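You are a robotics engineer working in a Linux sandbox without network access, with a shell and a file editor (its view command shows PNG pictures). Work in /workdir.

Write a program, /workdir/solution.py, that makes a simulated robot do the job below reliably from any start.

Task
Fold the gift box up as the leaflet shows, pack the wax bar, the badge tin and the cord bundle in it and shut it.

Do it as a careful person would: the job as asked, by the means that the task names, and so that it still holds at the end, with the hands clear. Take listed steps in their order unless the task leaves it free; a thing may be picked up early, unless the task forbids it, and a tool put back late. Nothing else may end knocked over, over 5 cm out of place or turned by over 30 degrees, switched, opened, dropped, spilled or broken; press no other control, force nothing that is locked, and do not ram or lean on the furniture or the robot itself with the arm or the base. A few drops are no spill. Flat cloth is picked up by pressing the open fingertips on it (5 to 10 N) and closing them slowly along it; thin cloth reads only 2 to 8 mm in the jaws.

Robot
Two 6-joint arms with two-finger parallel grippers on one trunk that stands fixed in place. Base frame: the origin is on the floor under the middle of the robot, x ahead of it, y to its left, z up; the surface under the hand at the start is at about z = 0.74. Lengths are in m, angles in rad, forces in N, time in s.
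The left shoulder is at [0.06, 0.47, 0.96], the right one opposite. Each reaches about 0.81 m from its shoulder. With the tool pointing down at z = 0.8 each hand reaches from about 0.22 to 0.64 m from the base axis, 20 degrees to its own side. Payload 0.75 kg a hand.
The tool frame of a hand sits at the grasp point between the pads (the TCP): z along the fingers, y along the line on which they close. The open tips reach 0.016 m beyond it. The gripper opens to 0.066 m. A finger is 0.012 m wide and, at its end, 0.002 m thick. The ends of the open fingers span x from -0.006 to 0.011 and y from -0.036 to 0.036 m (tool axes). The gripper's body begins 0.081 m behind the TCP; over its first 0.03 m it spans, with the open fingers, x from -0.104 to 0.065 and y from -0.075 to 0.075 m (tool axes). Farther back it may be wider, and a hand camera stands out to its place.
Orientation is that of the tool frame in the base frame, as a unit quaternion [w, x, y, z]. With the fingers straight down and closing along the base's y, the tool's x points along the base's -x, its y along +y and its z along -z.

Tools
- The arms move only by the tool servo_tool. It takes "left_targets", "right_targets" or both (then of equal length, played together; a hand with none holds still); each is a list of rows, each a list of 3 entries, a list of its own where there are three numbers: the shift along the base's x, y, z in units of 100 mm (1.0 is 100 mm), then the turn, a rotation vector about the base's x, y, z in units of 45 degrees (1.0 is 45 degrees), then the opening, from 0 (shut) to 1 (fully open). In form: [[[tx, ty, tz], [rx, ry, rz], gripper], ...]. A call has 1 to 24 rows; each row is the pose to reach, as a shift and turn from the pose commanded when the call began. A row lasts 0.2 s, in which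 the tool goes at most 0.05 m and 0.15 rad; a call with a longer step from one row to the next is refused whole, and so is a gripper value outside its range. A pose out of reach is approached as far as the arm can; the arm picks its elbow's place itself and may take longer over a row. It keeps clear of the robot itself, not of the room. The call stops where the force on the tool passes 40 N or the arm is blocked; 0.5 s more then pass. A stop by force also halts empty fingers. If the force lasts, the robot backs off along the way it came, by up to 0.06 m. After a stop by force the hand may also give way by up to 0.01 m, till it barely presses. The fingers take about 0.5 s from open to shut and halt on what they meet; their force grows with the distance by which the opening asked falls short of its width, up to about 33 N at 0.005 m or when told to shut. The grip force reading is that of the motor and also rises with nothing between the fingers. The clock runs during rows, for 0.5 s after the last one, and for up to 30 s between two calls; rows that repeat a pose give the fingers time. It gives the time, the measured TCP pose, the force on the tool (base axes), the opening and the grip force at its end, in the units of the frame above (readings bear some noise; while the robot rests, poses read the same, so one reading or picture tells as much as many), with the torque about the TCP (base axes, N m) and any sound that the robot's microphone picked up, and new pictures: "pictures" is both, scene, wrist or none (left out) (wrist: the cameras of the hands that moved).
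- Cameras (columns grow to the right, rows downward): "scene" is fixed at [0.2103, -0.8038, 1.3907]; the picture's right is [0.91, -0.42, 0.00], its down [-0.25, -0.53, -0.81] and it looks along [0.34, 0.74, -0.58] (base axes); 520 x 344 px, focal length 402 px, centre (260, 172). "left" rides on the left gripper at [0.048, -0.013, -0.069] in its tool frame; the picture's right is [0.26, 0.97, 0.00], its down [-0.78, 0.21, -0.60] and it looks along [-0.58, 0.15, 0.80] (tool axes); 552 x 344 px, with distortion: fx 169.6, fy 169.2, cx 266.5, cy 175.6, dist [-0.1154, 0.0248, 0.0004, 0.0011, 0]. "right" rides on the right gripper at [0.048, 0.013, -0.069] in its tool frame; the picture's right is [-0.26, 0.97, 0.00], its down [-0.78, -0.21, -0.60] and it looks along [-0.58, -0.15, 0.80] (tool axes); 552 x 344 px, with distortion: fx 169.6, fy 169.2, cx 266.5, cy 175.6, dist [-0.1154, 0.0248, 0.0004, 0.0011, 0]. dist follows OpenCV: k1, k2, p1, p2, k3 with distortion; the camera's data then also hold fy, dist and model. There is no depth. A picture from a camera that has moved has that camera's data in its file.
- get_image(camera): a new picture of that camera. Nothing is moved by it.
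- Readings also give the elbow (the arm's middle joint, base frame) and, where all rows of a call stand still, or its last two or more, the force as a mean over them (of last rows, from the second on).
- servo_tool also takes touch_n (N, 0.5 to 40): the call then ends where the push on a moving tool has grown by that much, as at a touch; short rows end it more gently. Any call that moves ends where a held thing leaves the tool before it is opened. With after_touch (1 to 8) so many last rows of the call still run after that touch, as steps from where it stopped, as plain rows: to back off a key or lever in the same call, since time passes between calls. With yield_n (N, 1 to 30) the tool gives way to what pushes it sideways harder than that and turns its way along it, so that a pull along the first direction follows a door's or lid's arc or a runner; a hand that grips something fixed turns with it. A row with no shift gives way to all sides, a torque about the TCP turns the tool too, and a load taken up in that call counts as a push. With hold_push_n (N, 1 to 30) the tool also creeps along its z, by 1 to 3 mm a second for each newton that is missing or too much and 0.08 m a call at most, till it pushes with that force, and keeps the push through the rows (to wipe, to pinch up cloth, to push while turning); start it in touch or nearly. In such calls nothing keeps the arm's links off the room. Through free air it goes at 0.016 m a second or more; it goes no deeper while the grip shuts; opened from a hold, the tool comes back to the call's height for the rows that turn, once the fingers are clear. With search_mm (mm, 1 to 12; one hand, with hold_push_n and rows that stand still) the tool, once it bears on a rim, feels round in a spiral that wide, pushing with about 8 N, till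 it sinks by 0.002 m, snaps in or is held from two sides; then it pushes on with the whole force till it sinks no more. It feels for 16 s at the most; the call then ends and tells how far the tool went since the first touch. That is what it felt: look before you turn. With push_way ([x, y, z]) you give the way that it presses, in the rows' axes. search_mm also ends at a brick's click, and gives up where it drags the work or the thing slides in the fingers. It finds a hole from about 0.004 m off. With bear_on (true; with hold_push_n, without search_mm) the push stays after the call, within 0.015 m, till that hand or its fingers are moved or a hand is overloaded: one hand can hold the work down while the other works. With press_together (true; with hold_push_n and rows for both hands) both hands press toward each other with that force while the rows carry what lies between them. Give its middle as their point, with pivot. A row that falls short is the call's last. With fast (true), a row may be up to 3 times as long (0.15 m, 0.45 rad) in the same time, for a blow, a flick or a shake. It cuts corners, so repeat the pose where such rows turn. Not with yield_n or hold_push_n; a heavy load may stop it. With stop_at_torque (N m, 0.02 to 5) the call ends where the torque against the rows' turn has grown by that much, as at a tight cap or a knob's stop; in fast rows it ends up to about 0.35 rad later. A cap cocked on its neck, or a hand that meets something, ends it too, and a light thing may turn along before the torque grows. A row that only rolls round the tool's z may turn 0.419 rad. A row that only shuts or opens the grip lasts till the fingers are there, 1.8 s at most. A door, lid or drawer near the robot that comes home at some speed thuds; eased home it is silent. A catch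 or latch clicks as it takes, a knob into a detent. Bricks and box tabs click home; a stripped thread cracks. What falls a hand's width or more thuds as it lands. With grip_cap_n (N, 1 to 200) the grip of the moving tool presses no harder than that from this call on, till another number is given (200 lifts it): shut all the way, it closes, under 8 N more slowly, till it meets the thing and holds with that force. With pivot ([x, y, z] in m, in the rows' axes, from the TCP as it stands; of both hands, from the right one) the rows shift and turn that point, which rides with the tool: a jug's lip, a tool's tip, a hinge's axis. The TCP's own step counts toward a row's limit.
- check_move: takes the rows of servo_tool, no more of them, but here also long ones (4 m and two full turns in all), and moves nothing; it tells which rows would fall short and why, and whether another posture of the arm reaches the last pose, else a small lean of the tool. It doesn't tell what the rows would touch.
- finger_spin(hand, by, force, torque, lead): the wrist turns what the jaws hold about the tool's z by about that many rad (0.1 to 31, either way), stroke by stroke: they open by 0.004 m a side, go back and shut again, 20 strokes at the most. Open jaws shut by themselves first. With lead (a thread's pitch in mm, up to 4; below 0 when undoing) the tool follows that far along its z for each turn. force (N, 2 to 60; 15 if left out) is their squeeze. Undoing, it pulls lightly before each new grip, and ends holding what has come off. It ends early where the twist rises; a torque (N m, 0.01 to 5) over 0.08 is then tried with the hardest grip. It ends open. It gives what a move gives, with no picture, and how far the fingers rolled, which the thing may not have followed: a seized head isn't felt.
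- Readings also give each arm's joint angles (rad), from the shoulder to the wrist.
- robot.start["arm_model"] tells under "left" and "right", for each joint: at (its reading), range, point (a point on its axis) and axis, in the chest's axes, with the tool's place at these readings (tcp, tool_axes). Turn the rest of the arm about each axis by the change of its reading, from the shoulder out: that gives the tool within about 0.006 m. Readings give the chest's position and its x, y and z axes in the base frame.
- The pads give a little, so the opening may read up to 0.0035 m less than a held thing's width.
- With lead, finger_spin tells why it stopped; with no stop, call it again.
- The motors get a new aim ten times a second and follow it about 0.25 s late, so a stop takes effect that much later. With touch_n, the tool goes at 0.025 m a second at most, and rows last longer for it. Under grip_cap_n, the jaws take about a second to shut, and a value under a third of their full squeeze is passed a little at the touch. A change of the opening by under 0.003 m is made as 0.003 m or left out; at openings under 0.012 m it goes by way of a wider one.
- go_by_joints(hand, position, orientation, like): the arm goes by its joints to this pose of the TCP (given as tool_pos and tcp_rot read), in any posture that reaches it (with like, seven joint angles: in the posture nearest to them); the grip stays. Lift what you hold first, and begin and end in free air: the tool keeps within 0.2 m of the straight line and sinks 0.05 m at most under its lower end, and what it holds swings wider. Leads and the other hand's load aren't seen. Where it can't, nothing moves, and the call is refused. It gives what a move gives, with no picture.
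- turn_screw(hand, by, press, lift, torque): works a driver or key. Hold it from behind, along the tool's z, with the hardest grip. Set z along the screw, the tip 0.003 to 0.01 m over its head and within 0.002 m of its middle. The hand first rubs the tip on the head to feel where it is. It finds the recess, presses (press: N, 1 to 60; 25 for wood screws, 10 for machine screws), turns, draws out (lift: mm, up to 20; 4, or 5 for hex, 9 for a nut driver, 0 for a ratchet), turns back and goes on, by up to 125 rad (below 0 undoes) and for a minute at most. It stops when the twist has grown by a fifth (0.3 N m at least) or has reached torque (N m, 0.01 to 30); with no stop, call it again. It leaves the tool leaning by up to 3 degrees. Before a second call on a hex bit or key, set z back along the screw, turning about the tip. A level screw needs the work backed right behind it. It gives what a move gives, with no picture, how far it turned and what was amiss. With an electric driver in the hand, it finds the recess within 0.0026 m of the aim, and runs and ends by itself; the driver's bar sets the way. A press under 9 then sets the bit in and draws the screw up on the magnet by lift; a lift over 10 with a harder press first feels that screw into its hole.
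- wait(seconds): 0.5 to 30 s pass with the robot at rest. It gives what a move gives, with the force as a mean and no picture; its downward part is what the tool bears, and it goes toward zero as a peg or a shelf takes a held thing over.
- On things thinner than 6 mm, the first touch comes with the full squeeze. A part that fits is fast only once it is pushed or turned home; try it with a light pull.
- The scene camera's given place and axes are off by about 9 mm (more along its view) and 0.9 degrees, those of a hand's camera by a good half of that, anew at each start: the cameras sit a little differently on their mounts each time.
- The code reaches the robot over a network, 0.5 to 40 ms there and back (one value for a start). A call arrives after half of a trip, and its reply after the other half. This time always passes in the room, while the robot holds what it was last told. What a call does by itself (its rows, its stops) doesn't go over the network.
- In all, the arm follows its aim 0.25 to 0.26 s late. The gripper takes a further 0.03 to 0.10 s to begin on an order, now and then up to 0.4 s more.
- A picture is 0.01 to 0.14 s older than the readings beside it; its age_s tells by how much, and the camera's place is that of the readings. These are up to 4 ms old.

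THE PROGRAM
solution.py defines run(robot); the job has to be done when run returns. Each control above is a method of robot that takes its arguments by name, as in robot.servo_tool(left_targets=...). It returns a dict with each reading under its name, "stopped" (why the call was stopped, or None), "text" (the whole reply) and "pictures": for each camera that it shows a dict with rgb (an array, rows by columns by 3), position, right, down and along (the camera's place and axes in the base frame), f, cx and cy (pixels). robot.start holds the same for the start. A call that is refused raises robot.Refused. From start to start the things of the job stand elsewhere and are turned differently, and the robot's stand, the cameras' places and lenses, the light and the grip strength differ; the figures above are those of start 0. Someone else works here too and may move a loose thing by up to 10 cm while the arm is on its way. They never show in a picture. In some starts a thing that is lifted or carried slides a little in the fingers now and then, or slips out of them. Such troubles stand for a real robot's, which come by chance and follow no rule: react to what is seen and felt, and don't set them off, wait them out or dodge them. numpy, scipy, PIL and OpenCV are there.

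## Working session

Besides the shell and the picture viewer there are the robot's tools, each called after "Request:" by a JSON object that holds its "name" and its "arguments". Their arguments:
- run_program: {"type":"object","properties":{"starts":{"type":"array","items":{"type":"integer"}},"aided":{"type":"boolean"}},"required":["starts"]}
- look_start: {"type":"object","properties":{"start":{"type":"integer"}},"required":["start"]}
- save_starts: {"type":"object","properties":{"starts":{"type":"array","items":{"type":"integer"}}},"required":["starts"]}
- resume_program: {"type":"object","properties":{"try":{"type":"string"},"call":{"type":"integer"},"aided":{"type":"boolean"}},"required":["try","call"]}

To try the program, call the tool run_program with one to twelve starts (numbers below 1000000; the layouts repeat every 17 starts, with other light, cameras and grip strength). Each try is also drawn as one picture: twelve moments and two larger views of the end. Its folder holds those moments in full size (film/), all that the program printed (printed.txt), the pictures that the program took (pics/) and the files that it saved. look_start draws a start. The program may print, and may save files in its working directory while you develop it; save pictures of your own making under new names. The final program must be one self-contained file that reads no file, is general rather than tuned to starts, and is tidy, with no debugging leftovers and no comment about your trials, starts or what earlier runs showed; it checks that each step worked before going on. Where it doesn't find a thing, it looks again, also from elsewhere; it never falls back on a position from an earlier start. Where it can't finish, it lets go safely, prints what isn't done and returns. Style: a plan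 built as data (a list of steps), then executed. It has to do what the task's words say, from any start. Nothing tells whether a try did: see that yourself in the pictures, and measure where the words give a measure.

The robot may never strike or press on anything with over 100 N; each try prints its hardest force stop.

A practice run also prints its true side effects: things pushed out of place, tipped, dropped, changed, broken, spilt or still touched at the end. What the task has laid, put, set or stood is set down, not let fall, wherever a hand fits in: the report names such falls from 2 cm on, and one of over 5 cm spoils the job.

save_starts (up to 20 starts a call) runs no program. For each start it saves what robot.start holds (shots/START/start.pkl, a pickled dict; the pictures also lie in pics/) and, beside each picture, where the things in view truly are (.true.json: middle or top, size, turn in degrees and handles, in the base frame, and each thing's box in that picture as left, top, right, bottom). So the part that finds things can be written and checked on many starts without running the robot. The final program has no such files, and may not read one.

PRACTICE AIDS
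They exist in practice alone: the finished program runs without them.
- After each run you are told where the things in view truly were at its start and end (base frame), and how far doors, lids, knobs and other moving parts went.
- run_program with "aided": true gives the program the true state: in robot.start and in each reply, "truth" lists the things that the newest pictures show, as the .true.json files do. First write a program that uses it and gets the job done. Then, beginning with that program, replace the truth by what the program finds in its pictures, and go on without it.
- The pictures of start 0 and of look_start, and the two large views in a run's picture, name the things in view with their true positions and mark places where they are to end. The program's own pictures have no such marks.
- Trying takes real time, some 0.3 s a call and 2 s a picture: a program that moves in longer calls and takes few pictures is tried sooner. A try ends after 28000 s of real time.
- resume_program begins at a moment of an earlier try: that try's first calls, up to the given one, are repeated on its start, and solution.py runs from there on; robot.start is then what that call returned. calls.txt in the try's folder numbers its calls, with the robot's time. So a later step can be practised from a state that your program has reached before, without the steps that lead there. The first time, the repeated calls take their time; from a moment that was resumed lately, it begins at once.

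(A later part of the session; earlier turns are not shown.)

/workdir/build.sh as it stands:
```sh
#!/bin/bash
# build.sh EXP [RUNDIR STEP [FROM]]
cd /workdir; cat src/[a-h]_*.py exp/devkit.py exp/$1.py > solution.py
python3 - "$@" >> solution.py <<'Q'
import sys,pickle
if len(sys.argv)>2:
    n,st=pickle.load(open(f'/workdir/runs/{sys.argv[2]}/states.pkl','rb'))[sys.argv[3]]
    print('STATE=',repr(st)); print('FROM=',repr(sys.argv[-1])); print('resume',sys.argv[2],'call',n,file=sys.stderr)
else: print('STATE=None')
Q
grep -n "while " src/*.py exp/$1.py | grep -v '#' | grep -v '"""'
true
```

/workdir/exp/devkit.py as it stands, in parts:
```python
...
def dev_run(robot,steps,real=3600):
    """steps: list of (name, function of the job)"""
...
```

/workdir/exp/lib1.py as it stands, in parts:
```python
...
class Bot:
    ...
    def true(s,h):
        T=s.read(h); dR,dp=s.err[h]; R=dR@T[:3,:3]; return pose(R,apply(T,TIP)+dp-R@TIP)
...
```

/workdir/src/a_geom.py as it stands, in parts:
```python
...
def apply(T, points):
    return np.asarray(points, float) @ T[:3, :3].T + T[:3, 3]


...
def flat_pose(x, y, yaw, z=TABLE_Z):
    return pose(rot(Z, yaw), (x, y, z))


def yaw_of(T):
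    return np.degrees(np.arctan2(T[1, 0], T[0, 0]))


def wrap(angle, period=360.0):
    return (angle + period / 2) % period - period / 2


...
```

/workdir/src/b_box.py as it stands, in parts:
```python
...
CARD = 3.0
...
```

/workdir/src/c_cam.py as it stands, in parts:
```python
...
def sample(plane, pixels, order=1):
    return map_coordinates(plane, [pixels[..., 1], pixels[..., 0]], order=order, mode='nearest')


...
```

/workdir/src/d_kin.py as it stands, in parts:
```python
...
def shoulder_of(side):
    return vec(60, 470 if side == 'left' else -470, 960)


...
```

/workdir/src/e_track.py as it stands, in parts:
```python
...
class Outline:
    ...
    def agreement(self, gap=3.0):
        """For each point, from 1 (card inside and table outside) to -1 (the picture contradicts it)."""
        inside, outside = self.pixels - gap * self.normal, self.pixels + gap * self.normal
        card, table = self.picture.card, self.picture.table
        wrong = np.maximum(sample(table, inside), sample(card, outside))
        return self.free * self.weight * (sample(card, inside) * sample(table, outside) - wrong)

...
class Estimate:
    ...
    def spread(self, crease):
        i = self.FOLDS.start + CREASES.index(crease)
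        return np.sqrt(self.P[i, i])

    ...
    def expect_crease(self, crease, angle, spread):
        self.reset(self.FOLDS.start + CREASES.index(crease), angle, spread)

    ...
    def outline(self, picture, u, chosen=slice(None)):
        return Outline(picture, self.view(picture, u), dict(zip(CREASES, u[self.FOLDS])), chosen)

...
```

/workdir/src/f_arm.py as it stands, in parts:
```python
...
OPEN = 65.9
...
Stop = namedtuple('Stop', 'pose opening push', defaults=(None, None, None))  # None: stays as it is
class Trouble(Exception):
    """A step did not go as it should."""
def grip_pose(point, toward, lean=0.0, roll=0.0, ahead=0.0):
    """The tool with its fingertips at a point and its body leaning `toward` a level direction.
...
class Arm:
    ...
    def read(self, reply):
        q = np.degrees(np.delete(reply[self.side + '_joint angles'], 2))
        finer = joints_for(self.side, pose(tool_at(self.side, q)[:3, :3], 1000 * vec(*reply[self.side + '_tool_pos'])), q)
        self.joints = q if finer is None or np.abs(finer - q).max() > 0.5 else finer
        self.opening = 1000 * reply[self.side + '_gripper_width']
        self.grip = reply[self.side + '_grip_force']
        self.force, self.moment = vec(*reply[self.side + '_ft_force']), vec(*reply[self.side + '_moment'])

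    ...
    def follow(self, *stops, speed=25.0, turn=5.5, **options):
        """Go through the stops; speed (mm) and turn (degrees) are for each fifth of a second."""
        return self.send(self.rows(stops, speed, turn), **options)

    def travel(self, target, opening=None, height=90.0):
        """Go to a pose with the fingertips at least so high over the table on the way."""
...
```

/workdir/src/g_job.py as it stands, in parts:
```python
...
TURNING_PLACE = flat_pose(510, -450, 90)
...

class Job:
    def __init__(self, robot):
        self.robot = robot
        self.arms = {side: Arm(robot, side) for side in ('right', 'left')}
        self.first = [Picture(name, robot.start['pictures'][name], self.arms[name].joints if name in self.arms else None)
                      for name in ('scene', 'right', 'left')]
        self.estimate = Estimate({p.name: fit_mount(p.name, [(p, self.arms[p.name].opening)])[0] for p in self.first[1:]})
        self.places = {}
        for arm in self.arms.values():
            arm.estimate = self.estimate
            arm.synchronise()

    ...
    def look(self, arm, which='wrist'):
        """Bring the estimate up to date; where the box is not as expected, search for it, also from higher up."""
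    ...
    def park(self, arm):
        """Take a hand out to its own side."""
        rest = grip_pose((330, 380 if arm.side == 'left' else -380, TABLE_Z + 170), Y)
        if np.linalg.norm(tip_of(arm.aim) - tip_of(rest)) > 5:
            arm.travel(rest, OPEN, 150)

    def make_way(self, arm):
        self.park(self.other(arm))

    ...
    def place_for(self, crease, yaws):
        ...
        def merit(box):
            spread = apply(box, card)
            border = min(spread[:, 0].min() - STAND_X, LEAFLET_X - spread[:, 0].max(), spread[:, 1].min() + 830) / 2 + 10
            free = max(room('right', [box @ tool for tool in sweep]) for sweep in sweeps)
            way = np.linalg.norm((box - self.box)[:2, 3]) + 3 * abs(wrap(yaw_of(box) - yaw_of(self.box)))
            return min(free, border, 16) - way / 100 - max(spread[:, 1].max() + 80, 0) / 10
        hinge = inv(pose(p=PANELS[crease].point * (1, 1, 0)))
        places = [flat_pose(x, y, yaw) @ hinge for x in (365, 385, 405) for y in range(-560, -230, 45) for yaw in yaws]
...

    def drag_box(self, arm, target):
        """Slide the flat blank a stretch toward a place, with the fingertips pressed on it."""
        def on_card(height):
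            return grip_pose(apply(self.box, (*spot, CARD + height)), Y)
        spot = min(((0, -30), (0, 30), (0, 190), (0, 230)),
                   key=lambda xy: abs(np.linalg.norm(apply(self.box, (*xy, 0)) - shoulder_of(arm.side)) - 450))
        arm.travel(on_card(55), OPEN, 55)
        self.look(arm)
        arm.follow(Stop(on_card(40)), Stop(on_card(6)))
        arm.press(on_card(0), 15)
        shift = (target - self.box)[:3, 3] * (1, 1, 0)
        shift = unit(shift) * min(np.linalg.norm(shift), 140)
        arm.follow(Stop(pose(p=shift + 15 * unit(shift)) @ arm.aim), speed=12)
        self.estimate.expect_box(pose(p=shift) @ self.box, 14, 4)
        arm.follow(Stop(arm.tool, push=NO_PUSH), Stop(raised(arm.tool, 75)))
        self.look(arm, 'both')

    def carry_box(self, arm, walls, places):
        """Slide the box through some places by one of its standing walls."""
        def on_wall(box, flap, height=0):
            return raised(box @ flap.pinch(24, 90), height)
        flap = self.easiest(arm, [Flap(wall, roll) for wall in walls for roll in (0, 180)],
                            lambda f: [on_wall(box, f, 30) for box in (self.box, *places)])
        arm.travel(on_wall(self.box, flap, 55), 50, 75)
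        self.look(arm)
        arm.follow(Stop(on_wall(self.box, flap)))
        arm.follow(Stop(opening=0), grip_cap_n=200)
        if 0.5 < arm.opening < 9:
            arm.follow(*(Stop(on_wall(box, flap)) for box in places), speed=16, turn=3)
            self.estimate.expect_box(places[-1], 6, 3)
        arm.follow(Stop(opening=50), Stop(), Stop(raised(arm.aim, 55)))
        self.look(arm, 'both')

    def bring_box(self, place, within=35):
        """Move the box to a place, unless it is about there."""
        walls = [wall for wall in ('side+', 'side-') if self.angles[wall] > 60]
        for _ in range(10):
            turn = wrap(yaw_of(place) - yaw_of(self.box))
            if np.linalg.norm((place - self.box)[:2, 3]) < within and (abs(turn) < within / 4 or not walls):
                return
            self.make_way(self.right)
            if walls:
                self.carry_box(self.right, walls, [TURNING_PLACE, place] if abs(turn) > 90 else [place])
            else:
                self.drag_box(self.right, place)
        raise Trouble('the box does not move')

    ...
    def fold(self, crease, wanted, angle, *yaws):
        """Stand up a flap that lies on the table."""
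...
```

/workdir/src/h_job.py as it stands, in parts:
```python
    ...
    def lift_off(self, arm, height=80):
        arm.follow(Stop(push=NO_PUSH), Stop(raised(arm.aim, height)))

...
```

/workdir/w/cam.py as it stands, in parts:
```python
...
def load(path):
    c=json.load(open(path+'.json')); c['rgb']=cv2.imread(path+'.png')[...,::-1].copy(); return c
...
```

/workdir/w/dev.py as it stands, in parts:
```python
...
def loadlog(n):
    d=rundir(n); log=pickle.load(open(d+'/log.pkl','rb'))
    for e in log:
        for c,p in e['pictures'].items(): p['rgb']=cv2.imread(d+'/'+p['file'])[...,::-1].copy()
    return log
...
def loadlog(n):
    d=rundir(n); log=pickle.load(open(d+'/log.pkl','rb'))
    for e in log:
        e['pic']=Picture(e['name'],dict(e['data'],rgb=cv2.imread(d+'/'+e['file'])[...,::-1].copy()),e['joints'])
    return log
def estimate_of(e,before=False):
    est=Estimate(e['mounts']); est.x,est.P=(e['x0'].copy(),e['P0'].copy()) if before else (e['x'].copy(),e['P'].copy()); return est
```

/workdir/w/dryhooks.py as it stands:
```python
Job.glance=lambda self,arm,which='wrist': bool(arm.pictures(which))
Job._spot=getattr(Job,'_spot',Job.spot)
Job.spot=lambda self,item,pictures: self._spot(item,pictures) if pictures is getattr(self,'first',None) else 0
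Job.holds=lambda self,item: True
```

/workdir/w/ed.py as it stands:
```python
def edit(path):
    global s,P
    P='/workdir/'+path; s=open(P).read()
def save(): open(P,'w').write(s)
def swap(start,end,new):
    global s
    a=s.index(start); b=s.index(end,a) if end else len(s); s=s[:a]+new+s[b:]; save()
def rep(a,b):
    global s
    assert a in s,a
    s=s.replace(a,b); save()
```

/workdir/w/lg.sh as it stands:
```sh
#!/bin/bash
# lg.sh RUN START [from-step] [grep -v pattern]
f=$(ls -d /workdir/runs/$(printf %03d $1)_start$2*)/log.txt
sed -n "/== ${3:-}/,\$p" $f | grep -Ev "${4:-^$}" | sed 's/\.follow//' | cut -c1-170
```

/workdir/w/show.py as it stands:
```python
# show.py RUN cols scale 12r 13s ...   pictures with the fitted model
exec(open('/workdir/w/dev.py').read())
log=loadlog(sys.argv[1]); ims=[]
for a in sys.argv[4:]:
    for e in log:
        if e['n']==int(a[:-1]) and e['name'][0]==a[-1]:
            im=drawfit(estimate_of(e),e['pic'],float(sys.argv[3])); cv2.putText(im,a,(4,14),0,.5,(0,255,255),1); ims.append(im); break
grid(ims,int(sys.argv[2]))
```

```bash
cd /workdir && python3 - <<'E'
import json,glob
for i in range(17):
    f=glob.glob(f'shots/{i}/pics/*scene*.true.json') or glob.glob(f'shots/{i}/*scene*.true.json')
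    d=json.load(open(f[0])); d=d if isinstance(d,list) else d.get('things',d)
    print(i,[(t['name'][:4],round(t['centre'][0]*1e3),round(t['centre'][1]*1e3),round(t['yaw'])) for t in d if t['name'] in('gift box','wax bar','badge tin','cord bundle')])
E
tail -5 runs/034_start3/printed.txt; cat w/dev.py
```

```text
0 [('gift', 423, -214, 26), ('wax ', 605, 78, -110), ('badg', 432, 215, -55), ('cord', 718, 209, 79)]
1 [('gift', 537, -285, -167), ('wax ', 542, 15, 114), ('badg', 385, 133, -59), ('cord', 522, 120, -1)]
2 [('gift', 399, -73, 178), ('wax ', 434, 276, -179), ('badg', 579, 126, 38), ('cord', 547, 277, -89)]
3 [('gift', 429, -108, -167), ('wax ', 587, 271, 76), ('badg', 638, 165, 11), ('cord', 559, 81, -19)]
4 [('gift', 466, -209, 177), ('wax ', 666, 118, -81), ('badg', 520, 55, -130), ('cord', 564, 171, 136)]
5 [('gift', 433, -45, -159), ('wax ', 582, 168, -73), ('badg', 663, 242, 155), ('cord', 347, 214, -53)]
6 [('gift', 464, -199, -162), ('wax ', 600, 45, 42), ('badg', 470, 78, 171), ('cord', 649, -109, -67)]
7 [('gift', 390, -269, 163), ('wax ', 559, 59, -61), ('badg', 614, -123, 26), ('cord', 511, -57, -6)]
8 [('gift', 432, -255, -142), ('wax ', 440, -23, -118), ('badg', 435, 163, 42), ('cord', 596, -75, 162)]
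9 [('gift', 499, -245, -159), ('wax ', 531, 146, 34), ('badg', 584, -17, 39), ('cord', 458, 37, 9)]
10 [('gift', 435, -277, -168), ('wax ', 387, 12, -160), ('badg', 344, 137, -25), ('cord', 433, 237, -40)]
11 [('gift', 427, -321, -170), ('wax ', 546, 4, -171), ('badg', 409, -71, -115), ('cord', 619, 93, 116)]
12 [('gift', 346, -157, 150), ('wax ', 614, 215, -120), ('badg', 580, 65, -73), ('cord', 472, 221, 105)]
13 [('gift', 445, -93, 144), ('wax ', 514, 246, 92), ('badg', 352, 265, 135), ('cord', 679, 251, -61)]
14 [('gift', 511, -243, 39), ('wax ', 534, 239, 61), ('badg', 410, 98, -92), ('cord', 634, 75, -144)]
15 [('gift', 495, -318, 154), ('wax ', 409, -106, -104), ('badg', 557, 117, 6), ('cord', 549, -11, -70)]
16 [('gift', 506, -274, -151), ('wax ', 426, 28, -105), ('badg', 591, -29, 50), ('cord', 471, 211, -173)]
#404 snap | 349,-3,-180 
END call 404 real 69s s+=89 be+=83 fe+=90 back=-0 front=90 rim=80 inner=99 w+=0 s-=89 lid=0 be-=84 flap=0 w-=0 fe-=90

import glob,pickle,sys,os
for f in sorted(glob.glob('/workdir/src/[a-e]_*.py')): exec(open(f).read())
np.set_printoptions(precision=1,suppress=True,linewidth=200)
SH={'back wall':'back','right back ear':'back ear+','left back ear':'back ear-','lid':'lid','right side':'side+','left side':'side-','right lid wing':'wing+','left lid wing':'wing-','front wall':'front','right front ear':'front ear+','left front ear':'front ear-','wall top':'rim','inner wall':'inner','lid flap':'flap'}
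def rundir(n): return '/workdir/runs/'+n if '_' in str(n) else sorted(glob.glob('/workdir/runs/*'))[-1] if n=='L' else glob.glob(f'/workdir/runs/{int(n):03d}_*')[0]
def loadlog(n):
    d=rundir(n); log=pickle.load(open(d+'/log.pkl','rb'))
    for e in log:
        for c,p in e['pictures'].items(): p['rgb']=cv2.imread(d+'/'+p['file'])[...,::-1].copy()
    return log
def toolpose(e,h):
    q=e[h+'_tcp_rot']; return pose(Rotation.from_quat([*q[1:],q[0]]).as_matrix(),1000*np.array(e[h+'_tool_pos']))
def truebox(e):
    T={t['name']:t for t in e['truth']}; b=T['gift box']; yaw=b['yaw']
    a=T.get('gift box inner wall'); c=T.get('gift box lid') or T.get('gift box back wall')
    if a and c:
        d=np.array(c['pivot'])-a['pivot']; y2=np.degrees(np.arctan2(d[1],d[0]))-90
        if abs(wrap(y2-yaw))<.8 and np.linalg.norm(d[:2])>.15: yaw=y2
    return flat_pose(b['centre'][0]*1e3,b['centre'][1]*1e3,yaw),{SH[n[9:]]:t['now'] for n,t in T.items() if n[9:] in SH}
def drawbox(pic,cam,angles,sc=1.5,f=None):
    im=cv2.resize(pic.rgb[...,::-1],None,fx=sc,fy=sc,interpolation=cv2.INTER_CUBIC); P=panel_poses(angles)
    for n,p in PANELS.items():
        pts=np.vstack([c+np.outer(np.linspace(0,1,30),e) for c,e in zip(p.corners,p.edges)]); pts=apply(P[n],np.c_[pts,np.full(len(pts),CARD/2)])
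        vis=first_hit(P,cam[:3,3],pts)>.97; q=apply(inv(cam),pts); uv=pic.project(q)
        for u in uv[vis&(q[:,2]>10)&pic.shows(q,0)]: im[int((u[1]+.5)*sc),int((u[0]+.5)*sc)]=(255,255,0)
    if f:
        for u,r in zip(f['target'],f['r']): cv2.circle(im,tuple(((u+.5)*sc).astype(int)),1,(0,255,0) if abs(r)<1 else (0,0,255),-1)
    return im
def grid(ims,cols,name='/workdir/w/a.png'):
    H=max(i.shape[0] for i in ims);W=max(i.shape[1] for i in ims)
    ims=[np.pad(i,((0,H-i.shape[0]),(0,W-i.shape[1]),(0,0))) for i in ims]
    while len(ims)%cols: ims.append(ims[0]*0)
    cv2.imwrite(name,np.vstack([np.hstack(ims[i:i+cols]) for i in range(0,len(ims),cols)]))

def drawfit(est,pic,sc=1.5):
    u=np.r_[est.x,np.zeros(6)]; im=drawbox(pic,est.view(pic,u),est.angles,sc); o=est.outline(pic,u); a=o.agreement()
    for p,v,f in zip(o.pixels,a,o.free):
        if f: cv2.circle(im,tuple(((p+.5)*sc).astype(int)),1,(0,255,0) if v>.5 else (0,0,255) if v<-.5 else (0,255,255),-1)
    return im
def readq(r,h):
    q=np.degrees(np.delete(r[h+'_joint angles'],2)); T=tool_at(h,q); T[:3,3]=1e3*vec(*r[h+'_tool_pos']); return joints_for(h,T,q)

def loadlog(n):
    d=rundir(n); log=pickle.load(open(d+'/log.pkl','rb'))
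    for e in log:
        e['pic']=Picture(e['name'],dict(e['data'],rgb=cv2.imread(d+'/'+e['file'])[...,::-1].copy()),e['joints'])
    return log
def estimate_of(e,before=False):
    est=Estimate(e['mounts']); est.x,est.P=(e['x0'].copy(),e['P0'].copy()) if before else (e['x'].copy(),e['P'].copy()); return est
```

```bash
cd /workdir && cp -r src old/src_034 && python3 - <<'E'
exec(open('w/ed.py').read())
edit('src/g_job.py')
rep('''            return min(free, border, 16) - way / 100 - max(spread[:, 1].max() + 80, 0) / 10
''','''            return min(free, border, 16) - way / 100 - max(spread[:, 1].max() - clear_to, 0) / 10
        clear_to = max(min(place[1, 3] for place in self.places.values()) - 90, -80)
''')
swap('    def drag_box','        arm.travel(on_card(55)','''    def drag_box(self, arm, target):
        """Slide the box a stretch toward a place, with the fingertips pressed on its floor or its lid."""
        def on_card(height):
            return grip_pose(apply(self.box, (0, spot, CARD + height)), Y)
        spot = min((205,) if self.packed else (0, 205),
                   key=lambda y: abs(np.linalg.norm(apply(self.box, (0, y, 0)) - shoulder_of(arm.side)) - 450))
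''')
rep('''        arm.travel(on_card(55), OPEN, 55)
        self.look(arm)
        arm.follow(Stop(on_card(40)), Stop(on_card(6)))''','''        arm.travel(on_card(70), OPEN, 70)
        self.look(arm)
        arm.follow(Stop(on_card(55)), Stop(on_card(6)))''')
rep("lambda f: [on_wall(box, f, 30) for box in (self.box, *places)])","lambda f: [on_wall(box, f) for box in (self.box, *places)])")
swap('        for _ in range(10):\n            turn = wrap',"        raise Trouble('the box does not move')",'''        handy = flat_pose(place[0, 3], min(place[1, 3], -130), yaw_of(place))
        for _ in range(12):
            turn = abs(wrap(yaw_of(place) - yaw_of(self.box))) * bool(walls)
            if np.linalg.norm((place - self.box)[:2, 3]) < within and turn < within / 4:
                return
            self.make_way(self.right)
            if turn >= within / 4:
                self.carry_box(self.right, walls, [TURNING_PLACE, handy] if turn > 90 else [handy])
            else:
                self.drag_box(self.right, place)
''')
rep('''class Job:
    def __init__''','''class Job:
    packed = ()

    def __init__''')
E
cat > exp/f5.py <<'E'
def s_off(j):
    for n,a in (('front',90),('rim',80),('inner',99),('front ear+',90),('front ear-',90)): j.estimate.expect_crease(n,a,1)
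    j.lift_off(j.right); j.park(j.left); j.look(j.right,'both')
STEPS=[('off',s_off),
 ('wing1',lambda j:j.fold('wing-',88,162,180)),
 ('flap',lambda j:j.fold('flap',98,172,180)),
 ('wing2',lambda j:j.fold('wing+',88,162,180)),
]
def run(robot): dev_run(robot,STEPS,3000)
E
./build.sh f5 034_start3 END off; timeout 280 python3 w/dry.py 3 | cut -c1-150 | grep -E 'END|FAIL|close|==|drag|carry'
```

```text
== off at call 404
== wing1 at call 408
#409 11s drag_box.travel r [-0 205 73] L0 e[-0.0 -0.0 0.0] F[0 0 0] w65.9/12 
#411 12s drag_box.follow r [0 205 9] L0 e[0.0 -0.0 0.0] F[0 0 0] w65.9/12 
#412 14s drag_box.press r [0 205 3] L0 e[0.0 0.0 -0.0] F[0 0 15] w65.9/12 
#413 15s drag_box.follow r [42 246 3] L0 e[-0.0 -0.0 0.0] F[0 0 15] w65.9/12 
#414 17s drag_box.follow r [11 216 78] L0 e[0.0 0.0 0.0] F[0 0 0] w65.9/12 
== flap at call 456
#457 116s drag_box.travel r [0 205 73] L0 e[0.0 0.0 -0.0] F[0 0 0] w65.9/12 
#459 118s drag_box.follow r [-0 205 9] L0 e[0.0 0.0 0.0] F[0 0 0] w65.9/12 
#460 119s drag_box.press r [0 205 3] L0 e[-0.0 -0.0 0.0] F[0 0 15] w65.9/12 
#461 121s drag_box.follow r [-77 222 3] L0 e[0.0 0.0 0.0] F[0 0 15] w65.9/12 
#462 123s drag_box.follow r [-15 208 78] L0 e[0.0 0.0 0.0] F[0 0 0] w65.9/12 
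== wing2 at call 525
#526 259s drag_box.travel r [0 205 73] L0 e[0.0 0.0 0.0] F[0 0 0] w65.9/12 
#528 261s drag_box.follow r [0 205 9] L0 e[-0.0 -0.0 0.0] F[0 0 0] w65.9/12 
#529 262s drag_box.press r [-0 205 3] L0 e[-0.0 -0.0 0.0] F[0 0 15] w65.9/12 
#530 264s drag_box.follow r [-87 212 3] L0 e[0.0 -0.0 0.0] F[0 0 15] w65.9/12 
#531 266s drag_box.follow r [-15 206 78] L0 e[0.0 -0.0 0.0] F[0 0 0] w65.9/12 
END call 573 real 1s s+=89 be+=83 fe+=90 back=-0 front=90 rim=80 inner=99 w+=0 s-=89 lid=0 be-=84 flap=0 w-=0 fe-=90
close: {('slab', 553): 5}resume 034_start3 call 404
```

Request:
{"name": "resume_program", "arguments": {"try": "034_start3", "call": 404, "aided": true}}

```text
start 3: the program ran to its end; ended at 1173 s after 170 calls; force stops 0; side effects: none; picture: runs/035_start3/film.png
truly, at the start (base frame, m): gift box middle [0.429, -0.108, 0.741], turned -167.0 degrees; wax bar middle [0.587, 0.271, 0.749], turned 76.0 degrees; gift box inside top [0.43, -0.11, 0.743], turned -167.0 degrees; badge tin middle [0.638, 0.165, 0.749], turned 11.0 degrees; cord bundle middle [0.559, 0.081, 0.749], turned -19.0 degrees; gift box right side middle [0.33, -0.13, 0.741], turned to -0.0 degrees (shut 90.0, open 0.0); gift box right back ear middle [0.353, -0.234, 0.741], turned to 0.0 degrees (shut 90.0, open 0.0); gift box right front ear middle [0.306, -0.025, 0.741], turned to -0.0 degrees (shut 90.0, open 0.0); gift box back wall middle [0.453, -0.213, 0.741], turned to -0.0 degrees (shut 90.0, open 0.0); gift box front wall middle [0.406, -0.003, 0.741], turned to -0.0 degrees (shut 90.0, open 0.0); gift box wall top middle [0.399, 0.025, 0.741], turned to -0.0 degrees (shut 90.0, open 0.0); gift box inner wall middle [0.393, 0.053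, 0.741], turned to 0.0 degrees (shut 90.0, open 0.0); gift box right lid wing middle [0.386, -0.335, 0.741], turned to 0.0 degrees (shut 90.0, open 0.0); gift box left side middle [0.529, -0.086, 0.741], turned to -0.0 degrees (shut 90.0, open 0.0); gift box lid middle [0.475, -0.312, 0.741], turned to 0.0 degrees (shut 90.0, open 0.0); gift box left back ear middle [0.552, -0.19, 0.741], turned to 0.0 degrees (shut 90.0, open 0.0)
truly, at the end (base frame, m): gift box middle [0.459, -0.022, 0.742], turned -177.0 degrees; wax bar middle [0.445, 0.323, 0.749], turned 90.0 degrees; gift box inside top [0.459, -0.024, 0.743], turned -177.0 degrees; badge tin middle [0.52, 0.219, 0.749], turned -34.0 degrees; cord bundle middle [0.543, 0.33, 0.749], turned 86.0 degrees; gift box right lid wing middle [0.381, -0.239, 0.752], turned to 30.6 degrees (shut 90.0, open 0.0); gift box lid middle [0.47, -0.231, 0.741], turned to 0.0 degrees (shut 90.0, open 0.0); gift box lid flap middle [0.474, -0.303, 0.762], turned to 103.5 degrees (shut 90.0, open 0.0); gift box right back ear middle [0.415, -0.106, 0.767], turned to 83.2 degrees (shut 90.0, open 0.0); gift box back wall middle [0.465, -0.129, 0.741], turned to -0.0 degrees (shut 90.0, open 0.0); gift box left lid wing middle [0.538, -0.231, 0.761], turned to 101.8 degrees (shut 90.0, open 0.0); gift box left back ear middle [0.512, -0.101, 0.767], turned to 83.9 degrees (shut 90.0, open 0.0); gift box right side middle [0.383, -0.026, 0.767], turned to 89.4 degrees (shut 90.0, open 0.0); gift box left side middle [0.536, -0.018, 0.767], turned to 89.4 degrees (shut 90.0, open 0.0); gift box inner wall middle [0.456, 0.052, 0.768], turned to 99.2 degrees (shut 90.0, open 0.0); gift box wall top middle [0.455, 0.056, 0.793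], turned to 79.9 degrees (shut 90.0, open 0.0)
truly, parts that move: gift box right side turns from 90 (shut) to 0 (open) degrees: -0 at the start, -0 to 89.4 on the way, 89.4 at the end; gift box right back ear turns from 90 (shut) to 0 (open) degrees: 0 at the start, 0 to 83.4 on the way, 83.2 at the end; gift box right front ear turns from 90 (shut) to 0 (open) degrees: -0 at the start, -0 to 91.1 on the way, 89.6 at the end; gift box back wall turns from 90 (shut) to 0 (open) degrees: -0 at the start, -0.1 to -0 on the way, -0 at the end; gift box front wall turns from 90 (shut) to 0 (open) degrees: -0 at the start, -0 to 90.5 on the way, 89.5 at the end; gift box wall top turns from 90 (shut) to 0 (open) degrees: -0 at the start, -0 to 92.5 on the way, 79.9 at the end; gift box inner wall turns from 90 (shut) to 0 (open) degrees: 0 at the start, 0 to 106.4 on the way, 99.2 at the end; gift box right lid wing turns from 90 (shut) to 0 (open) degrees: 0 at the start, 0 to 46.7 on the way, 30.6 at the end
FAILED Trouble('the right hand found nothing to press on') [('<lambda>', 1574), ('fold', 1194), ('bend', 1153), ('bear', 819)]
END call 574 real 353s s+=89 be+=83 fe+=90 back=-0 front=90 rim=80 inner=99 w+=31 s-=89 lid=0 be-=84 flap=104 w-=102 fe-=90
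```

```bash
cd /workdir && w/lg.sh 35 3 off 'travel|pry\.(follow|level|approach|bear)|pry r|<genexpr>' | cut -c1-150
```

```text
== off at call 404
#405 828s lift_off r [-1 215 84] L0 e[-1.1 0.1 1.0] F[0 0 -4] w66.0/0 | 349,-3,-180 
#408 look s 217/1/1 moved[-0.1 -0.   0. ] err[-4.5 -2.4 -0.4] front=91(90)
#408 look r 139/6/1 moved[-0.1  0.6 -0. ] err[-4.6 -1.7 -0.4] 
== wing1 at call 408
#410 look r 70/6/0 moved[ 0.1 -0.1  0. ] err[-4.5 -1.9 -0.4] 
#411 839s drag_box r [2 206 9] L0 e[2.2 0.7 0.0] F[-0 -2 2] w66.0/0 | 349,-3,-180 
#412 840s drag_box.press r [3 205 2] L0 e[2.7 0.2 -0.5] F[-0 -0 16] w65.7/0 | 349,-3,-180 
#413 842s drag_box r [41 247 3] L0 e[-0.4 -0.1 -0.4] F[-4 -5 3] w66.0/0 | 330,-34,177 
#414 843s drag_box r [11 217 78] L0 e[0.4 1.0 0.8] F[1 -0 -3] w66.0/0 | 330,-34,177 
#415 look s 279/1/4 moved[11.5 -1.9 -3.5] err[-5.5 -3.9 -0.9] front=93(90) fe+=88(90) s-=92(89) fe-=88(90)
#415 look r 81/-0/1 moved[1.4 1.  0. ] err[-4.1 -2.9 -0.9] front=93(90)
#417 look r 126/11/1 moved[0.2 0.4 0. ] err[-3.9 -2.5 -0.8] front=94(90)
#419 look r 80/33/1 REJECTED moved[0. 0. 0.] err[-3.9 -2.5 -0.8] front=94(90)
#420 look s 233/1/1 moved[-0.4 -1.5 -0.1] err[-4.4 -4.  -0.9] front=94(90) fe+=86(90) s-=92(89) fe-=86(90)
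#420 look r 78/32/1 REJECTED moved[0. 0. 0.] err[-4.4 -4.  -0.9] front=94(90) fe+=86(90) fe-=86(90)
#420 look s 233/1/1 moved[-0.4 -1.5 -0.1] err[-4.4 -4.  -0.9] front=94(90) fe+=86(90) s-=92(89) fe-=86(90)
#420 look r 78/32/1 REJECTED moved[0. 0. 0.] err[-4.4 -4.  -0.9] front=94(90) fe+=86(90) fe-=86(90)
#420 look s 233/1/4 moved[12.6 -1.4 -6.1] err[-5.3 -4.  -0.9] front=94(90) fe+=86(90) s-=92(89) fe-=86(90)
#420 look r 78/32/1 REJECTED moved[0. 0. 0.] err[-5.3 -4.  -0.9] front=94(90) fe+=86(90) fe-=86(90)
#420 look s 233/1/4 moved[12.9 -1.5  5.9] err[-5.1 -4.  -0.9] front=94(90) fe+=86(90) s-=92(89) fe-=86(90)
#420 look r 78/32/1 REJECTED moved[0. 0. 0.] err[-5.1 -4.  -0.9] front=94(90) fe+=86(90) fe-=86(90)
#425 861s pry.press r [-88 209 1] L4 e[-0.3 0.4 -0.8] F[1 0 22] w65.7/0 | 330,-34,177 
#426 861s level_by_feel r [-88 209 1] L3 e[-0.2 0.4 0.1] F[-1 -0 21] w65.7/0 | 330,-34,177 
#427 862s level_by_feel r [-88 209 1] L3 e[0.2 0.4 -0.2] F[-5 -1 15] w66.0/0 | 330,-34,177 
#428 863s level_by_feel r [-88 209 1] L2 e[0.1 0.2 -0.6] F[-8 -4 10] w66.0/0 | 330,-34,177 
#429 864s level_by_feel r [-88 209 1] L2 e[0.5 0.2 -0.8] F[-8 -4 8] w65.4/0 | 330,-34,177 
#436 874s wait r [-82 210 8] L11 e[2.2 0.6 -1.3] F[-12 -7 23] w59.1/14 | 330,-35,176 
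#438 881s wait r [-80 209 12] L19 e[2.6 0.4 -1.5] F[-10 -6 24] w57.9/14 | 330,-35,176 
#441 888s wait r [-77 211 14] L26 e[3.8 1.6 -3.0] F[-11 -3 25] w49.8/9 | 326,-35,176 
#445 900s wait r [-75 210 16] L34 e[2.4 1.2 -3.9] F[-9 0 26] w47.7/9 | 326,-35,176 
#449 look r 124/8/3 moved[-5.2  1.7 -1.5] err[-3.3 -2.3 -0.5] front=94(90) fe+=86(90) fe-=85(90) w-=22(22)
#450 910s bend r [-108 209 66] L44 e[0.1 -0.3 0.5] F[8 5 2] w43.8/0 | 323,-34,175 
#451 912s bend r [-87 207 18] L45 e[0.2 -1.6 -1.9] F[-8 -5 -5] w43.8/0 | 323,-34,175 
#452 914s bend r [-90 207 22] L45 e[1.7 -2.4 0.4] F[8 4 2] w2.1/29 | 322,-33,175 w+=1 w-=42
#453 918s bend r [-69 206 32] L0 e[2.6 -2.9 2.2] F[-4 -3 0] w1.8/30 | 323,-33,175 w-=89
#454 919s bend.bear r [-69 206 31] L0 e[2.9 -2.8 2.0] F[-3 -2 4] w1.8/29 | 323,-33,175 
#455 920s bend.bear r [-69 206 31] L0 e[3.0 -2.7 2.0] F[-5 -5 7] w1.8/30 | 323,-33,175 
#456 look r 81/1/2 moved[ 1.2  0.8 -0.4] err[-5.1 -2.2 -0.9] front=94(90) fe+=86(90) s-=91(89) fe-=85(90) w-=89(89)
#458 927s bend r [-46 205 21] L49 e[3.6 -3.8 -0.2] F[2 -1 12] w1.8/30 | 321,-35,174 w-=140
#459 933s wait r [-46 205 21] L49 e[3.8 -3.6 -0.4] F[0 -0 10] w1.8/30 | 321,-35,174 
#460 937s squash r [-32 210 8] L29 e[9.1 1.1 -6.6] F[1 1 -1] w15.6/1 | 319,-37,173 w-=161
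#461 941s squash r [-22 214 6] L1 e[7.4 5.0 -5.6] F[3 3 9] w28.8/1 | 317,-38,173 w-=172
#462 942s squash r [-22 214 6] L1 e[7.3 5.0 -5.3] F[3 4 5] w28.5/0 | 317,-38,173 
#463 946s wait r [-22 214 6] L1 e[7.1 5.0 -5.3] F[3 3 4] w28.5/0 | 317,-38,173 
#464 946s squash r [-24 213 7] L1 e[5.1 4.4 -4.9] F[3 4 4] w28.2/0 | 318,-38,173 w-=170
#465 950s wait r [-24 213 7] L1 e[4.6 3.6 -4.7] F[3 3 4] w28.2/0 | 318,-37,173 
#466 950s squash r [-25 212 7] L1 e[3.5 2.9 -4.6] F[2 3 2] w28.2/0 | 319,-37,173 w-=169
#467 954s wait r [-26 211 8] L2 e[2.6 2.3 -3.7] F[3 2 2] w28.5/0 | 319,-37,173 w-=167
#468 957s squash r [-60 208 32] L0 e[0.9 -1.1 0.5] F[5 4 2] w28.5/0 | 317,-35,172 w-=102
#469 958s bend r [-61 208 81] L0 e[-0.0 -1.3 -0.1] F[1 -1 -2] w40.5/0 | 317,-35,172 
#471 look r 130/7/4 moved[ 4.  -5.1 -2.6] err[-5.  -4.3 -0.4] front=96(90) fe+=85(90) fe-=85(90) w-=92(102)
== flap at call 471
#473 look r 69/2/8 moved[0.1 1.1 0.1] err[-4.9 -3.2 -0.4] front=96(90) fe+=85(90) fe-=84(90) w-=102(102)
#474 967s drag_box r [1 204 9] L0 e[1.0 -1.3 -0.3] F[-0 -2 2] w65.4/0 | 317,-35,172 
#475 968s drag_box.press r [1 204 3] L0 e[1.5 -1.3 -0.1] F[-2 -1 16] w65.1/0 | 317,-35,172 
#476 970s drag_box r [-56 204 3] L1 e[13.2 -5.6 -0.2] F[11 3 19] w65.7/1 | 358,-40,176 
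#477 971s drag_box r [0 202 76] L1 e[1.8 1.1 -2.1] F[0 1 -3] w65.4/0 | 359,-41,176 
#478 look s 253/0/3 moved[-10.6   4.8   4.1] err[-4.6 -4.2 -0.3] front=94(90) fe+=84(90) fe-=84(90)
#478 look r 76/1/0 moved[0.3 0.7 0. ] err[-4.3 -3.5 -0.3] front=94(90) fe+=83(90) fe-=83(90)
#480 look r 74/13/1 moved[-0.3  0.2  0.1] err[-4.6 -3.3 -0.2] front=94(90) fe+=83(90) fe-=83(90)
#482 look r 55/6/1 moved[-0.1  0.8  0. ] err[-4.7 -2.6 -0.1] front=94(90) fe+=83(90) fe-=83(90)
#485 982s pry.press r [-1 301 1] L4 e[-1.2 0.2 -0.8] F[-3 -1 22] w65.4/0 | 359,-41,176 
#486 982s level_by_feel r [-1 301 1] L3 e[-1.2 0.1 0.1] F[2 1 22] w65.1/0 | 359,-41,176 
#487 983s level_by_feel r [-1 301 1] L3 e[-1.2 -0.0 -0.3] F[-0 2 21] w65.4/0 | 359,-41,176 
#488 984s level_by_feel r [-1 301 1] L3 e[-1.2 0.0 -0.5] F[-0 3 18] w65.4/0 | 359,-41,176 
#489 984s level_by_feel r [-1 301 1] L2 e[-1.0 0.1 -0.7] F[0 3 18] w65.4/0 | 359,-41,176 
#496 995s wait r [-1 297 8] L10 e[-1.0 0.1 -1.5] F[4 5 27] w57.6/14 | 359,-42,176 
#498 1001s wait r [-1 296 12] L18 e[-1.3 -0.0 -1.4] F[2 4 27] w56.4/15 | 359,-42,176 
#501 1008s wait r [-1 297 14] L26 e[-1.2 3.3 -2.8] F[3 9 27] w50.4/11 | 359,-42,176 
#504 1019s wait r [-2 295 17] L34 e[-1.5 4.4 -3.4] F[3 9 24] w47.7/9 | 359,-41,176 
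#508 look r 76/13/2 moved[-0.8  6.4  0.2] err[-5.5 -4.2  0. ] front=94(90) flap=23(23) fe+=83(90) fe-=83(90)
#509 1028s bend r [-0 322 65] L45 e[-0.1 1.1 -1.1] F[2 -1 2] w44.1/0 | 359,-33,176 
#510 1031s bend r [-1 299 21] L45 e[-0.6 0.0 0.1] F[1 0 2] w44.1/0 | 359,-33,176 
#511 1033s bend r [-1 305 21] L45 e[-0.6 0.2 0.2] F[-0 -1 3] w2.4/30 | 359,-25,176 flap=37
#512 1038s bend r [-2 282 36] L1 e[-2.0 -3.2 6.4] F[8 4 22] w2.7/30 | 359,-25,176 flap=81
#513 1038s bend.bear r [-2 278 36] L1 e[-1.8 -6.7 6.9] F[7 2 16] w2.1/30 | 359,-25,176 flap=86
#514 1039s bend.bear r [-3 277 36] L1 e[-3.0 -7.6 6.9] F[4 1 10] w2.1/30 | 359,-25,177 flap=88
#515 look r 51/7/1 moved[1.1 1.  0.3] err[-4.9 -3.6 -0.6] front=94(90) flap=89(88) fe+=83(90) fe-=83(90)
#517 1046s bend r [-2 256 24] L48 e[-1.6 -3.0 -0.1] F[2 5 8] w1.8/30 | 360,-25,177 flap=140
#518 1053s wait r [-2 256 24] L48 e[-1.6 -3.2 -0.4] F[2 5 8] w1.8/30 | 360,-25,177 
#519 1056s squash r [2 243 11] L29 e[1.8 -7.0 -6.8] F[-3 -4 -2] w15.9/1 | 359,-22,176 flap=160
#520 1061s squash r [2 236 6] L2 e[2.3 0.1 -1.1] F[-2 -4 8] w31.5/0 | 359,-22,176 flap=172
#521 1062s squash r [2 236 6] L2 e[2.3 0.2 -1.0] F[-3 -4 4] w31.2/0 | 359,-22,176 
#522 1065s wait r [2 236 6] L2 e[2.3 0.4 -0.9] F[-3 -3 2] w31.2/0 | 359,-22,176 
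#523 1066s squash r [3 236 6] L2 e[2.6 0.6 -0.9] F[1 -2 0] w31.2/0 | 359,-22,176 
#524 1070s wait r [3 237 7] L2 e[2.5 0.9 -0.6] F[-1 -2 2] w31.2/0 | 359,-22,176 
#525 1070s squash r [2 237 6] L2 e[2.4 0.8 -0.8] F[-2 -2 2] w31.2/0 | 359,-22,176 
#526 1074s wait r [2 237 7] L2 e[2.3 0.9 -0.8] F[-1 -2 3] w31.2/0 | 359,-22,176 
#527 1078s squash r [1 274 36] L1 e[0.5 -0.9 0.4] F[-4 -4 -3] w31.2/0 | 360,-18,177 flap=104
#528 1079s bend r [2 276 85] L0 e[2.1 1.2 -0.7] F[-0 1 -4] w40.2/0 | 360,-18,177 
#530 look r 58/17/2 REJECTED moved[0. 0. 0.] err[-4.3 -0.7 -0.6] front=94(90) flap=98(104) fe+=83(90) fe-=83(90)
#531 look s 233/4/0 moved[-0.9 -0.9 -0.4] err[-5.2 -1.5 -1. ] front=94(90) flap=98(104) s+=90(89) fe+=83(90) fe-=83(90)
#531 look r 59/16/2 moved[ 0.6 -1.1 -0. ] err[-4.6 -2.6 -1. ] front=94(90) flap=102(104) fe+=83(90) fe-=83(90)
#531 look s 233/4/0 moved[-0.9 -0.9 -0.4] err[-5.2 -1.5 -1. ] front=94(90) flap=98(104) s+=90(89) fe+=83(90) fe-=83(90)
#531 look r 59/16/2 moved[ 0.6 -1.1 -0. ] err[-4.6 -2.6 -1. ] front=94(90) flap=102(104) fe+=83(90) fe-=83(90)
#531 look s 233/4/1 moved[-0.7 -1.1  5.5] err[-5.  -1.8 -1.1] front=94(90) flap=98(104) fe+=84(90) fe-=83(90)
#531 look r 60/16/1 moved[ 0.6 -0.8 -0. ] err[-4.4 -2.6 -1.1] front=94(90) flap=102(104) fe+=84(90) fe-=83(90)
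#531 look s 233/4/5 moved[25.4 -0.8 -6.3] err[-6.9 -1.4 -1. ] front=94(90) flap=98(104) s+=91(89) fe+=83(90) fe-=83(90)
#531 look r 59/16/2 moved[ 1.8 -1.1 -0.1] err[-5.1 -2.6 -1. ] front=94(90) flap=102(104) fe+=83(90) fe-=83(90)
== wing2 at call 531
#533 look r 57/1/1 moved[ 0.4 -0.1  0.1] err[-4.7 -2.6 -0.9] front=94(90) flap=103(104) fe+=83(90) fe-=83(90)
#534 1087s drag_box r [2 203 10] L0 e[1.5 -2.3 1.5] F[-0 -2 2] w66.0/0 | 360,-18,177 
#535 1088s drag_box.press r [2 203 3] L0 e[1.8 -2.1 0.3] F[-2 -3 16] w66.0/0 | 360,-18,177 
#536 1091s drag_box r [-84 208 3] L1 e[13.3 -8.7 -0.1] F[11 2 17] w66.0/0 | 426,-25,-178 
#537 1092s drag_box r [-1 198 77] L2 e[0.5 -0.3 -0.8] F[1 1 -3] w66.0/0 | 426,-25,-178 
#538 look s 217/1/4 moved[-15.9   6.    5.2] err[-4.9 -5.  -0.7] front=94(90) fe+=83(90) fe-=82(90)
#538 look r 58/3/0 moved[ 0.3  0.4 -0. ] err[-4.6 -4.6 -0.8] front=94(90) fe+=83(90) fe-=82(90)
#540 look r 171/1/2 moved[-0.3  0.4 -0.1] err[-4.9 -4.2 -0.9] front=94(90) fe+=83(90) fe-=82(90)
#542 look r 99/56/1 REJECTED moved[0. 0. 0.] err[-4.9 -4.2 -0.9] front=94(90) fe+=83(90) fe-=82(90)
#543 look s 267/-0/1 moved[-0.6 -0.2  0.2] err[-5.5 -4.4 -0.7] front=94(90) fe+=83(90) fe-=82(90) w-=104(102)
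#543 look r 97/54/1 REJECTED moved[0. 0. 0.] err[-5.5 -4.4 -0.7] front=94(90) fe+=83(90) fe-=82(90)
#543 look s 267/-0/1 moved[-0.6 -0.2  0.2] err[-5.5 -4.4 -0.7] front=94(90) fe+=83(90) fe-=82(90) w-=104(102)
#543 look r 97/54/1 REJECTED moved[0. 0. 0.] err[-5.5 -4.4 -0.7] front=94(90) fe+=83(90) fe-=82(90)
#543 look s 267/-0/2 moved[-0.5 -0.2  6.2] err[-5.4 -4.4 -0.7] front=94(90) fe+=83(90) fe-=82(90) w-=104(102)
#543 look r 97/54/1 REJECTED moved[0. 0. 0.] err[-5.4 -4.4 -0.7] front=94(90) fe+=83(90) fe-=82(90)
#543 look s 267/-0/2 moved[-0.7 -0.1 -5.8] err[-5.6 -4.3 -0.7] front=94(90) fe+=83(90) fe-=82(90) w-=104(102)
#543 look r 97/54/1 REJECTED moved[0. 0. 0.] err[-5.6 -4.3 -0.7] front=94(90) fe+=83(90) fe-=82(90)
#546 look s 204/1/0 moved[-0.5 -0.4  0.1] err[-5.4 -4.6 -0.8] front=94(90) fe+=83(90) s-=92(89) fe-=83(90) w-=104(102)
#546 look r 156/4/5 moved[ 0.1 -2.9 -0. ] err[-5.3 -7.4 -0.9] front=94(90) flap=104(104) s+=88(89) fe+=80(90) fe-=81(90)
#546 look s 204/1/0 moved[-0.5 -0.4  0.1] err[-5.4 -4.6 -0.8] front=94(90) fe+=83(90) s-=92(89) fe-=83(90) w-=104(102)
#546 look r 156/4/5 moved[ 0.1 -2.9 -0. ] err[-5.3 -7.4 -0.9] front=94(90) flap=104(104) s+=88(89) fe+=80(90) fe-=81(90)
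#546 look s 204/1/3 moved[-13.5  -0.4   6. ] err[-4.4 -4.6 -0.9] front=94(90) fe+=83(90) s-=92(89) fe-=83(90) w-=104(102)
#546 look r 156/4/5 moved[-0.6 -2.9 -0. ] err[-5.  -7.5 -0.9] front=94(90) flap=104(104) s+=88(89) fe+=80(90) fe-=81(90)
#546 look s 204/1/3 moved[12.5 -0.3 -5.8] err[-6.4 -4.5 -0.7] front=95(90) fe+=83(90) fe-=83(90) w-=104(102)
#546 look r 156/4/5 moved[ 0.9 -2.9 -0.1] err[-5.6 -7.4 -0.8] front=94(90) flap=104(104) s+=88(89) fe+=80(90) fe-=81(90)
#548 1118s pry.press r [89 209 2] L4 e[1.5 0.1 -0.2] F[-5 -3 23] w65.4/0 | 426,-25,-178 
#549 1118s level_by_feel r [90 209 2] L3 e[0.4 0.2 0.9] F[-2 0 19] w64.8/0 | 426,-25,-178 
#550 1119s level_by_feel r [89 209 2] L3 e[-0.1 0.3 0.4] F[0 2 21] w65.4/0 | 426,-25,-178 
#551 1120s level_by_feel r [89 209 1] L3 e[-0.2 0.5 -0.3] F[1 -1 20] w65.4/0 | 426,-25,-178 
#552 1120s level_by_feel r [89 210 1] L2 e[0.0 0.6 -0.7] F[4 1 19] w66.0/0 | 426,-25,-178 
#556 1129s wait r [86 210 8] L11 e[0.6 1.1 -0.8] F[8 3 25] w57.3/14 | 425,-26,-178 
#558 1135s wait r [85 210 12] L19 e[1.6 1.3 -1.3] F[7 2 24] w54.9/13 | 425,-26,-178 
#560 1141s wait r [86 210 14] L27 e[4.2 1.2 -2.3] F[12 6 26] w49.5/11 | 425,-26,-178 
#562 1152s wait r [84 210 17] L35 e[5.4 1.1 -2.9] F[13 6 28] w47.1/9 | 426,-26,-178 
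#566 look r 168/1/5 moved[5.8 5.8 0.7] err[-5.2 -4.7 -0.2] front=95(90) flap=103(104) s+=89(89) fe+=79(90) w+=19(24) fe-=81(90) w-=103(102)
#567 1161s bend r [110 211 64] L45 e[1.3 1.9 -1.7] F[-0 -1 3] w43.8/0 | 432,-22,-178 
#568 1163s bend r [90 210 19] L45 e[1.3 0.5 -0.1] F[2 2 2] w43.8/0 | 432,-22,-178 
#569 1165s bend r [94 210 24] L45 e[0.7 1.1 1.3] F[-3 -3 0] w2.4/30 | 435,-21,-176 w+=36
#570 1170s bend r [74 210 30] L0 e[2.1 1.2 -2.1] F[5 3 2] w4.5/30 | 457,-19,-177 w+=47
#571 1171s bend.bear r [75 211 28] L1 e[2.7 1.5 -3.4] F[4 1 3] w4.8/30 | 458,-20,-177 w+=44
#572 1172s bend.bear r [76 212 26] L1 e[4.3 3.2 -5.8] F[4 1 3] w4.8/30 | 459,-22,-177 w+=39
#573 1172s bend.bear r [77 212 24] L1 e[4.8 3.4 -7.9] F[2 0 2] w4.8/30 | 460,-22,-177 w+=34
#574 1173s bend.bear r [78 213 22] L2 e[6.0 4.3 -9.9] F[0 -1 2] w4.8/30 | 459,-22,-177 w+=31
FAILED Trouble('the right hand found nothing to press on') [('<lambda>', 1574), ('fold', 1194), ('bend', 1153), ('bear', 819)]
END call 574 real 353s s+=89 be+=83 fe+=90 back=-0 front=90 rim=80 inner=99 w+=31 s-=89 lid=0 be-=84 flap=104 w-=102 fe-=90
```

```bash
cd /workdir && python3 w/show.py 035_start3 2 1.3 419r 542r 482r 530r
```

```text
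(no output)
```

View /workdir/w/a.png

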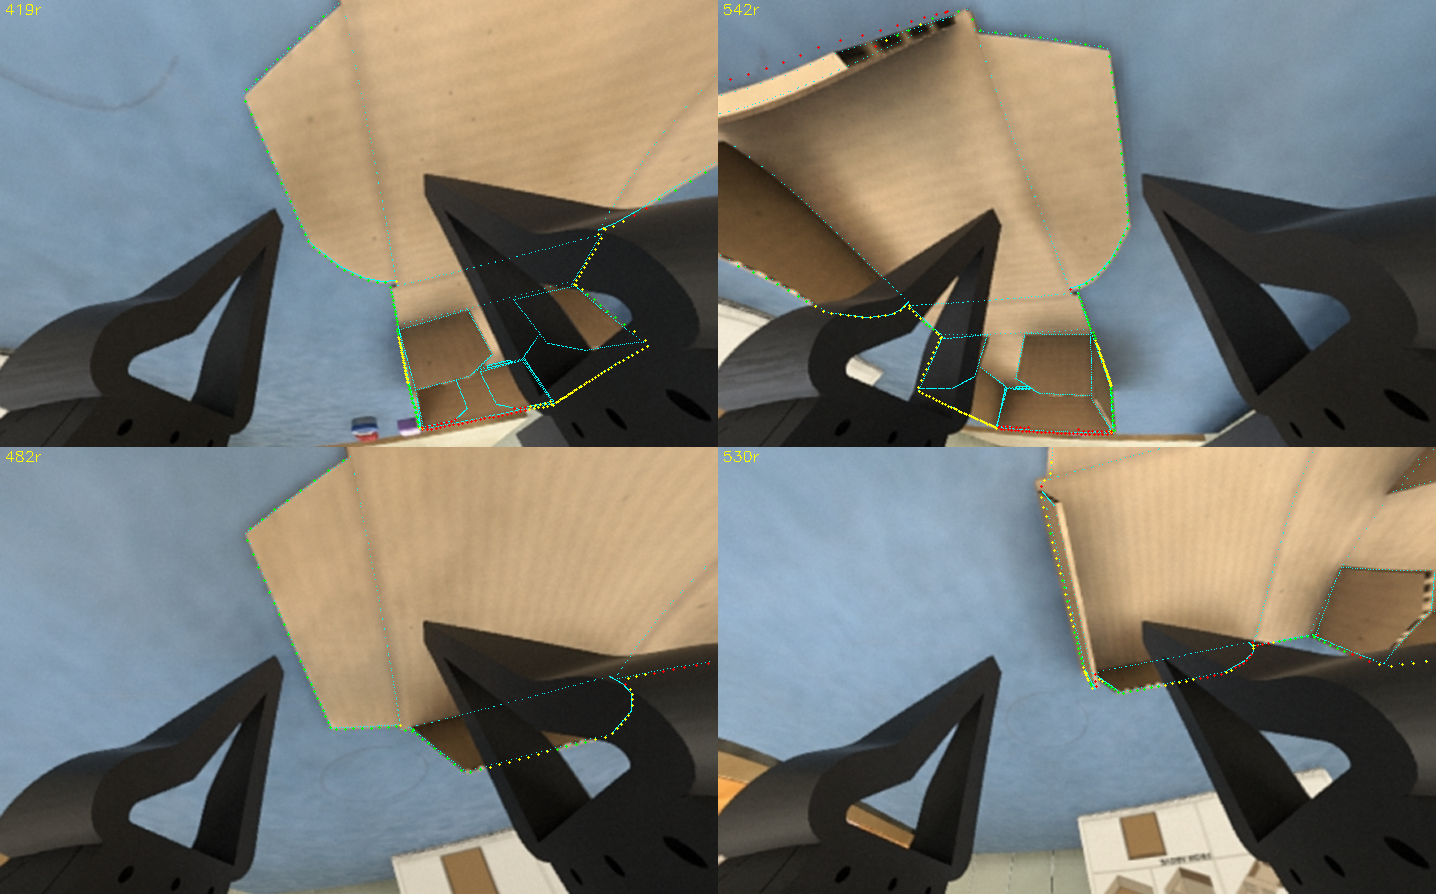

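```bash
cd /workdir && cat > w/t40.py <<'E'
exec(open('/workdir/w/dev.py').read())
log=loadlog('035_start3')
for e in log:
    if e['n'] in(482,530) and e['name']=='right':
        p=e['pic']; m=p.table>.9; print(np.percentile(p.value[m],[1,5,10,25,50,75]))
        est=estimate_of(e); o=est.outline(p,np.r_[est.x,np.zeros(6)]); a=o.agreement()
        ins=o.pixels-3*o.normal
        print(sample(p.value,ins)[a<-.3].round(), sample(p.table,ins)[a<-.3].round(1))
E
python3 w/t40.py
```

```text
[ 42.2 118.7 139.2 153.6 161.4 171.7]
[45. 45. 46. 47. 47. 46. 46. 47. 46. 30.] [0. 0. 0. 0. 0. 0. 0. 0. 0. 0.]
[ 44.9 121.1 143.4 167.5 185.4 193.8]
[ 92.  88. 172. 219. 188. 185. 193. 157. 133. 156. 124. 109.  72.  53.  56.  45.  44.  44.  41.  41.  39.  48.  47.  48.  48.  48.  48.  49.  51.] [0.  0.  0.  0.  0.  0.  0.  0.  0.  1.  0.  0.  0.  0.  0.  0.4 0.5 0.7 0.7 0.8 0.8 0.  0.  0.  0.  0.  0.  0.  0. ]
```

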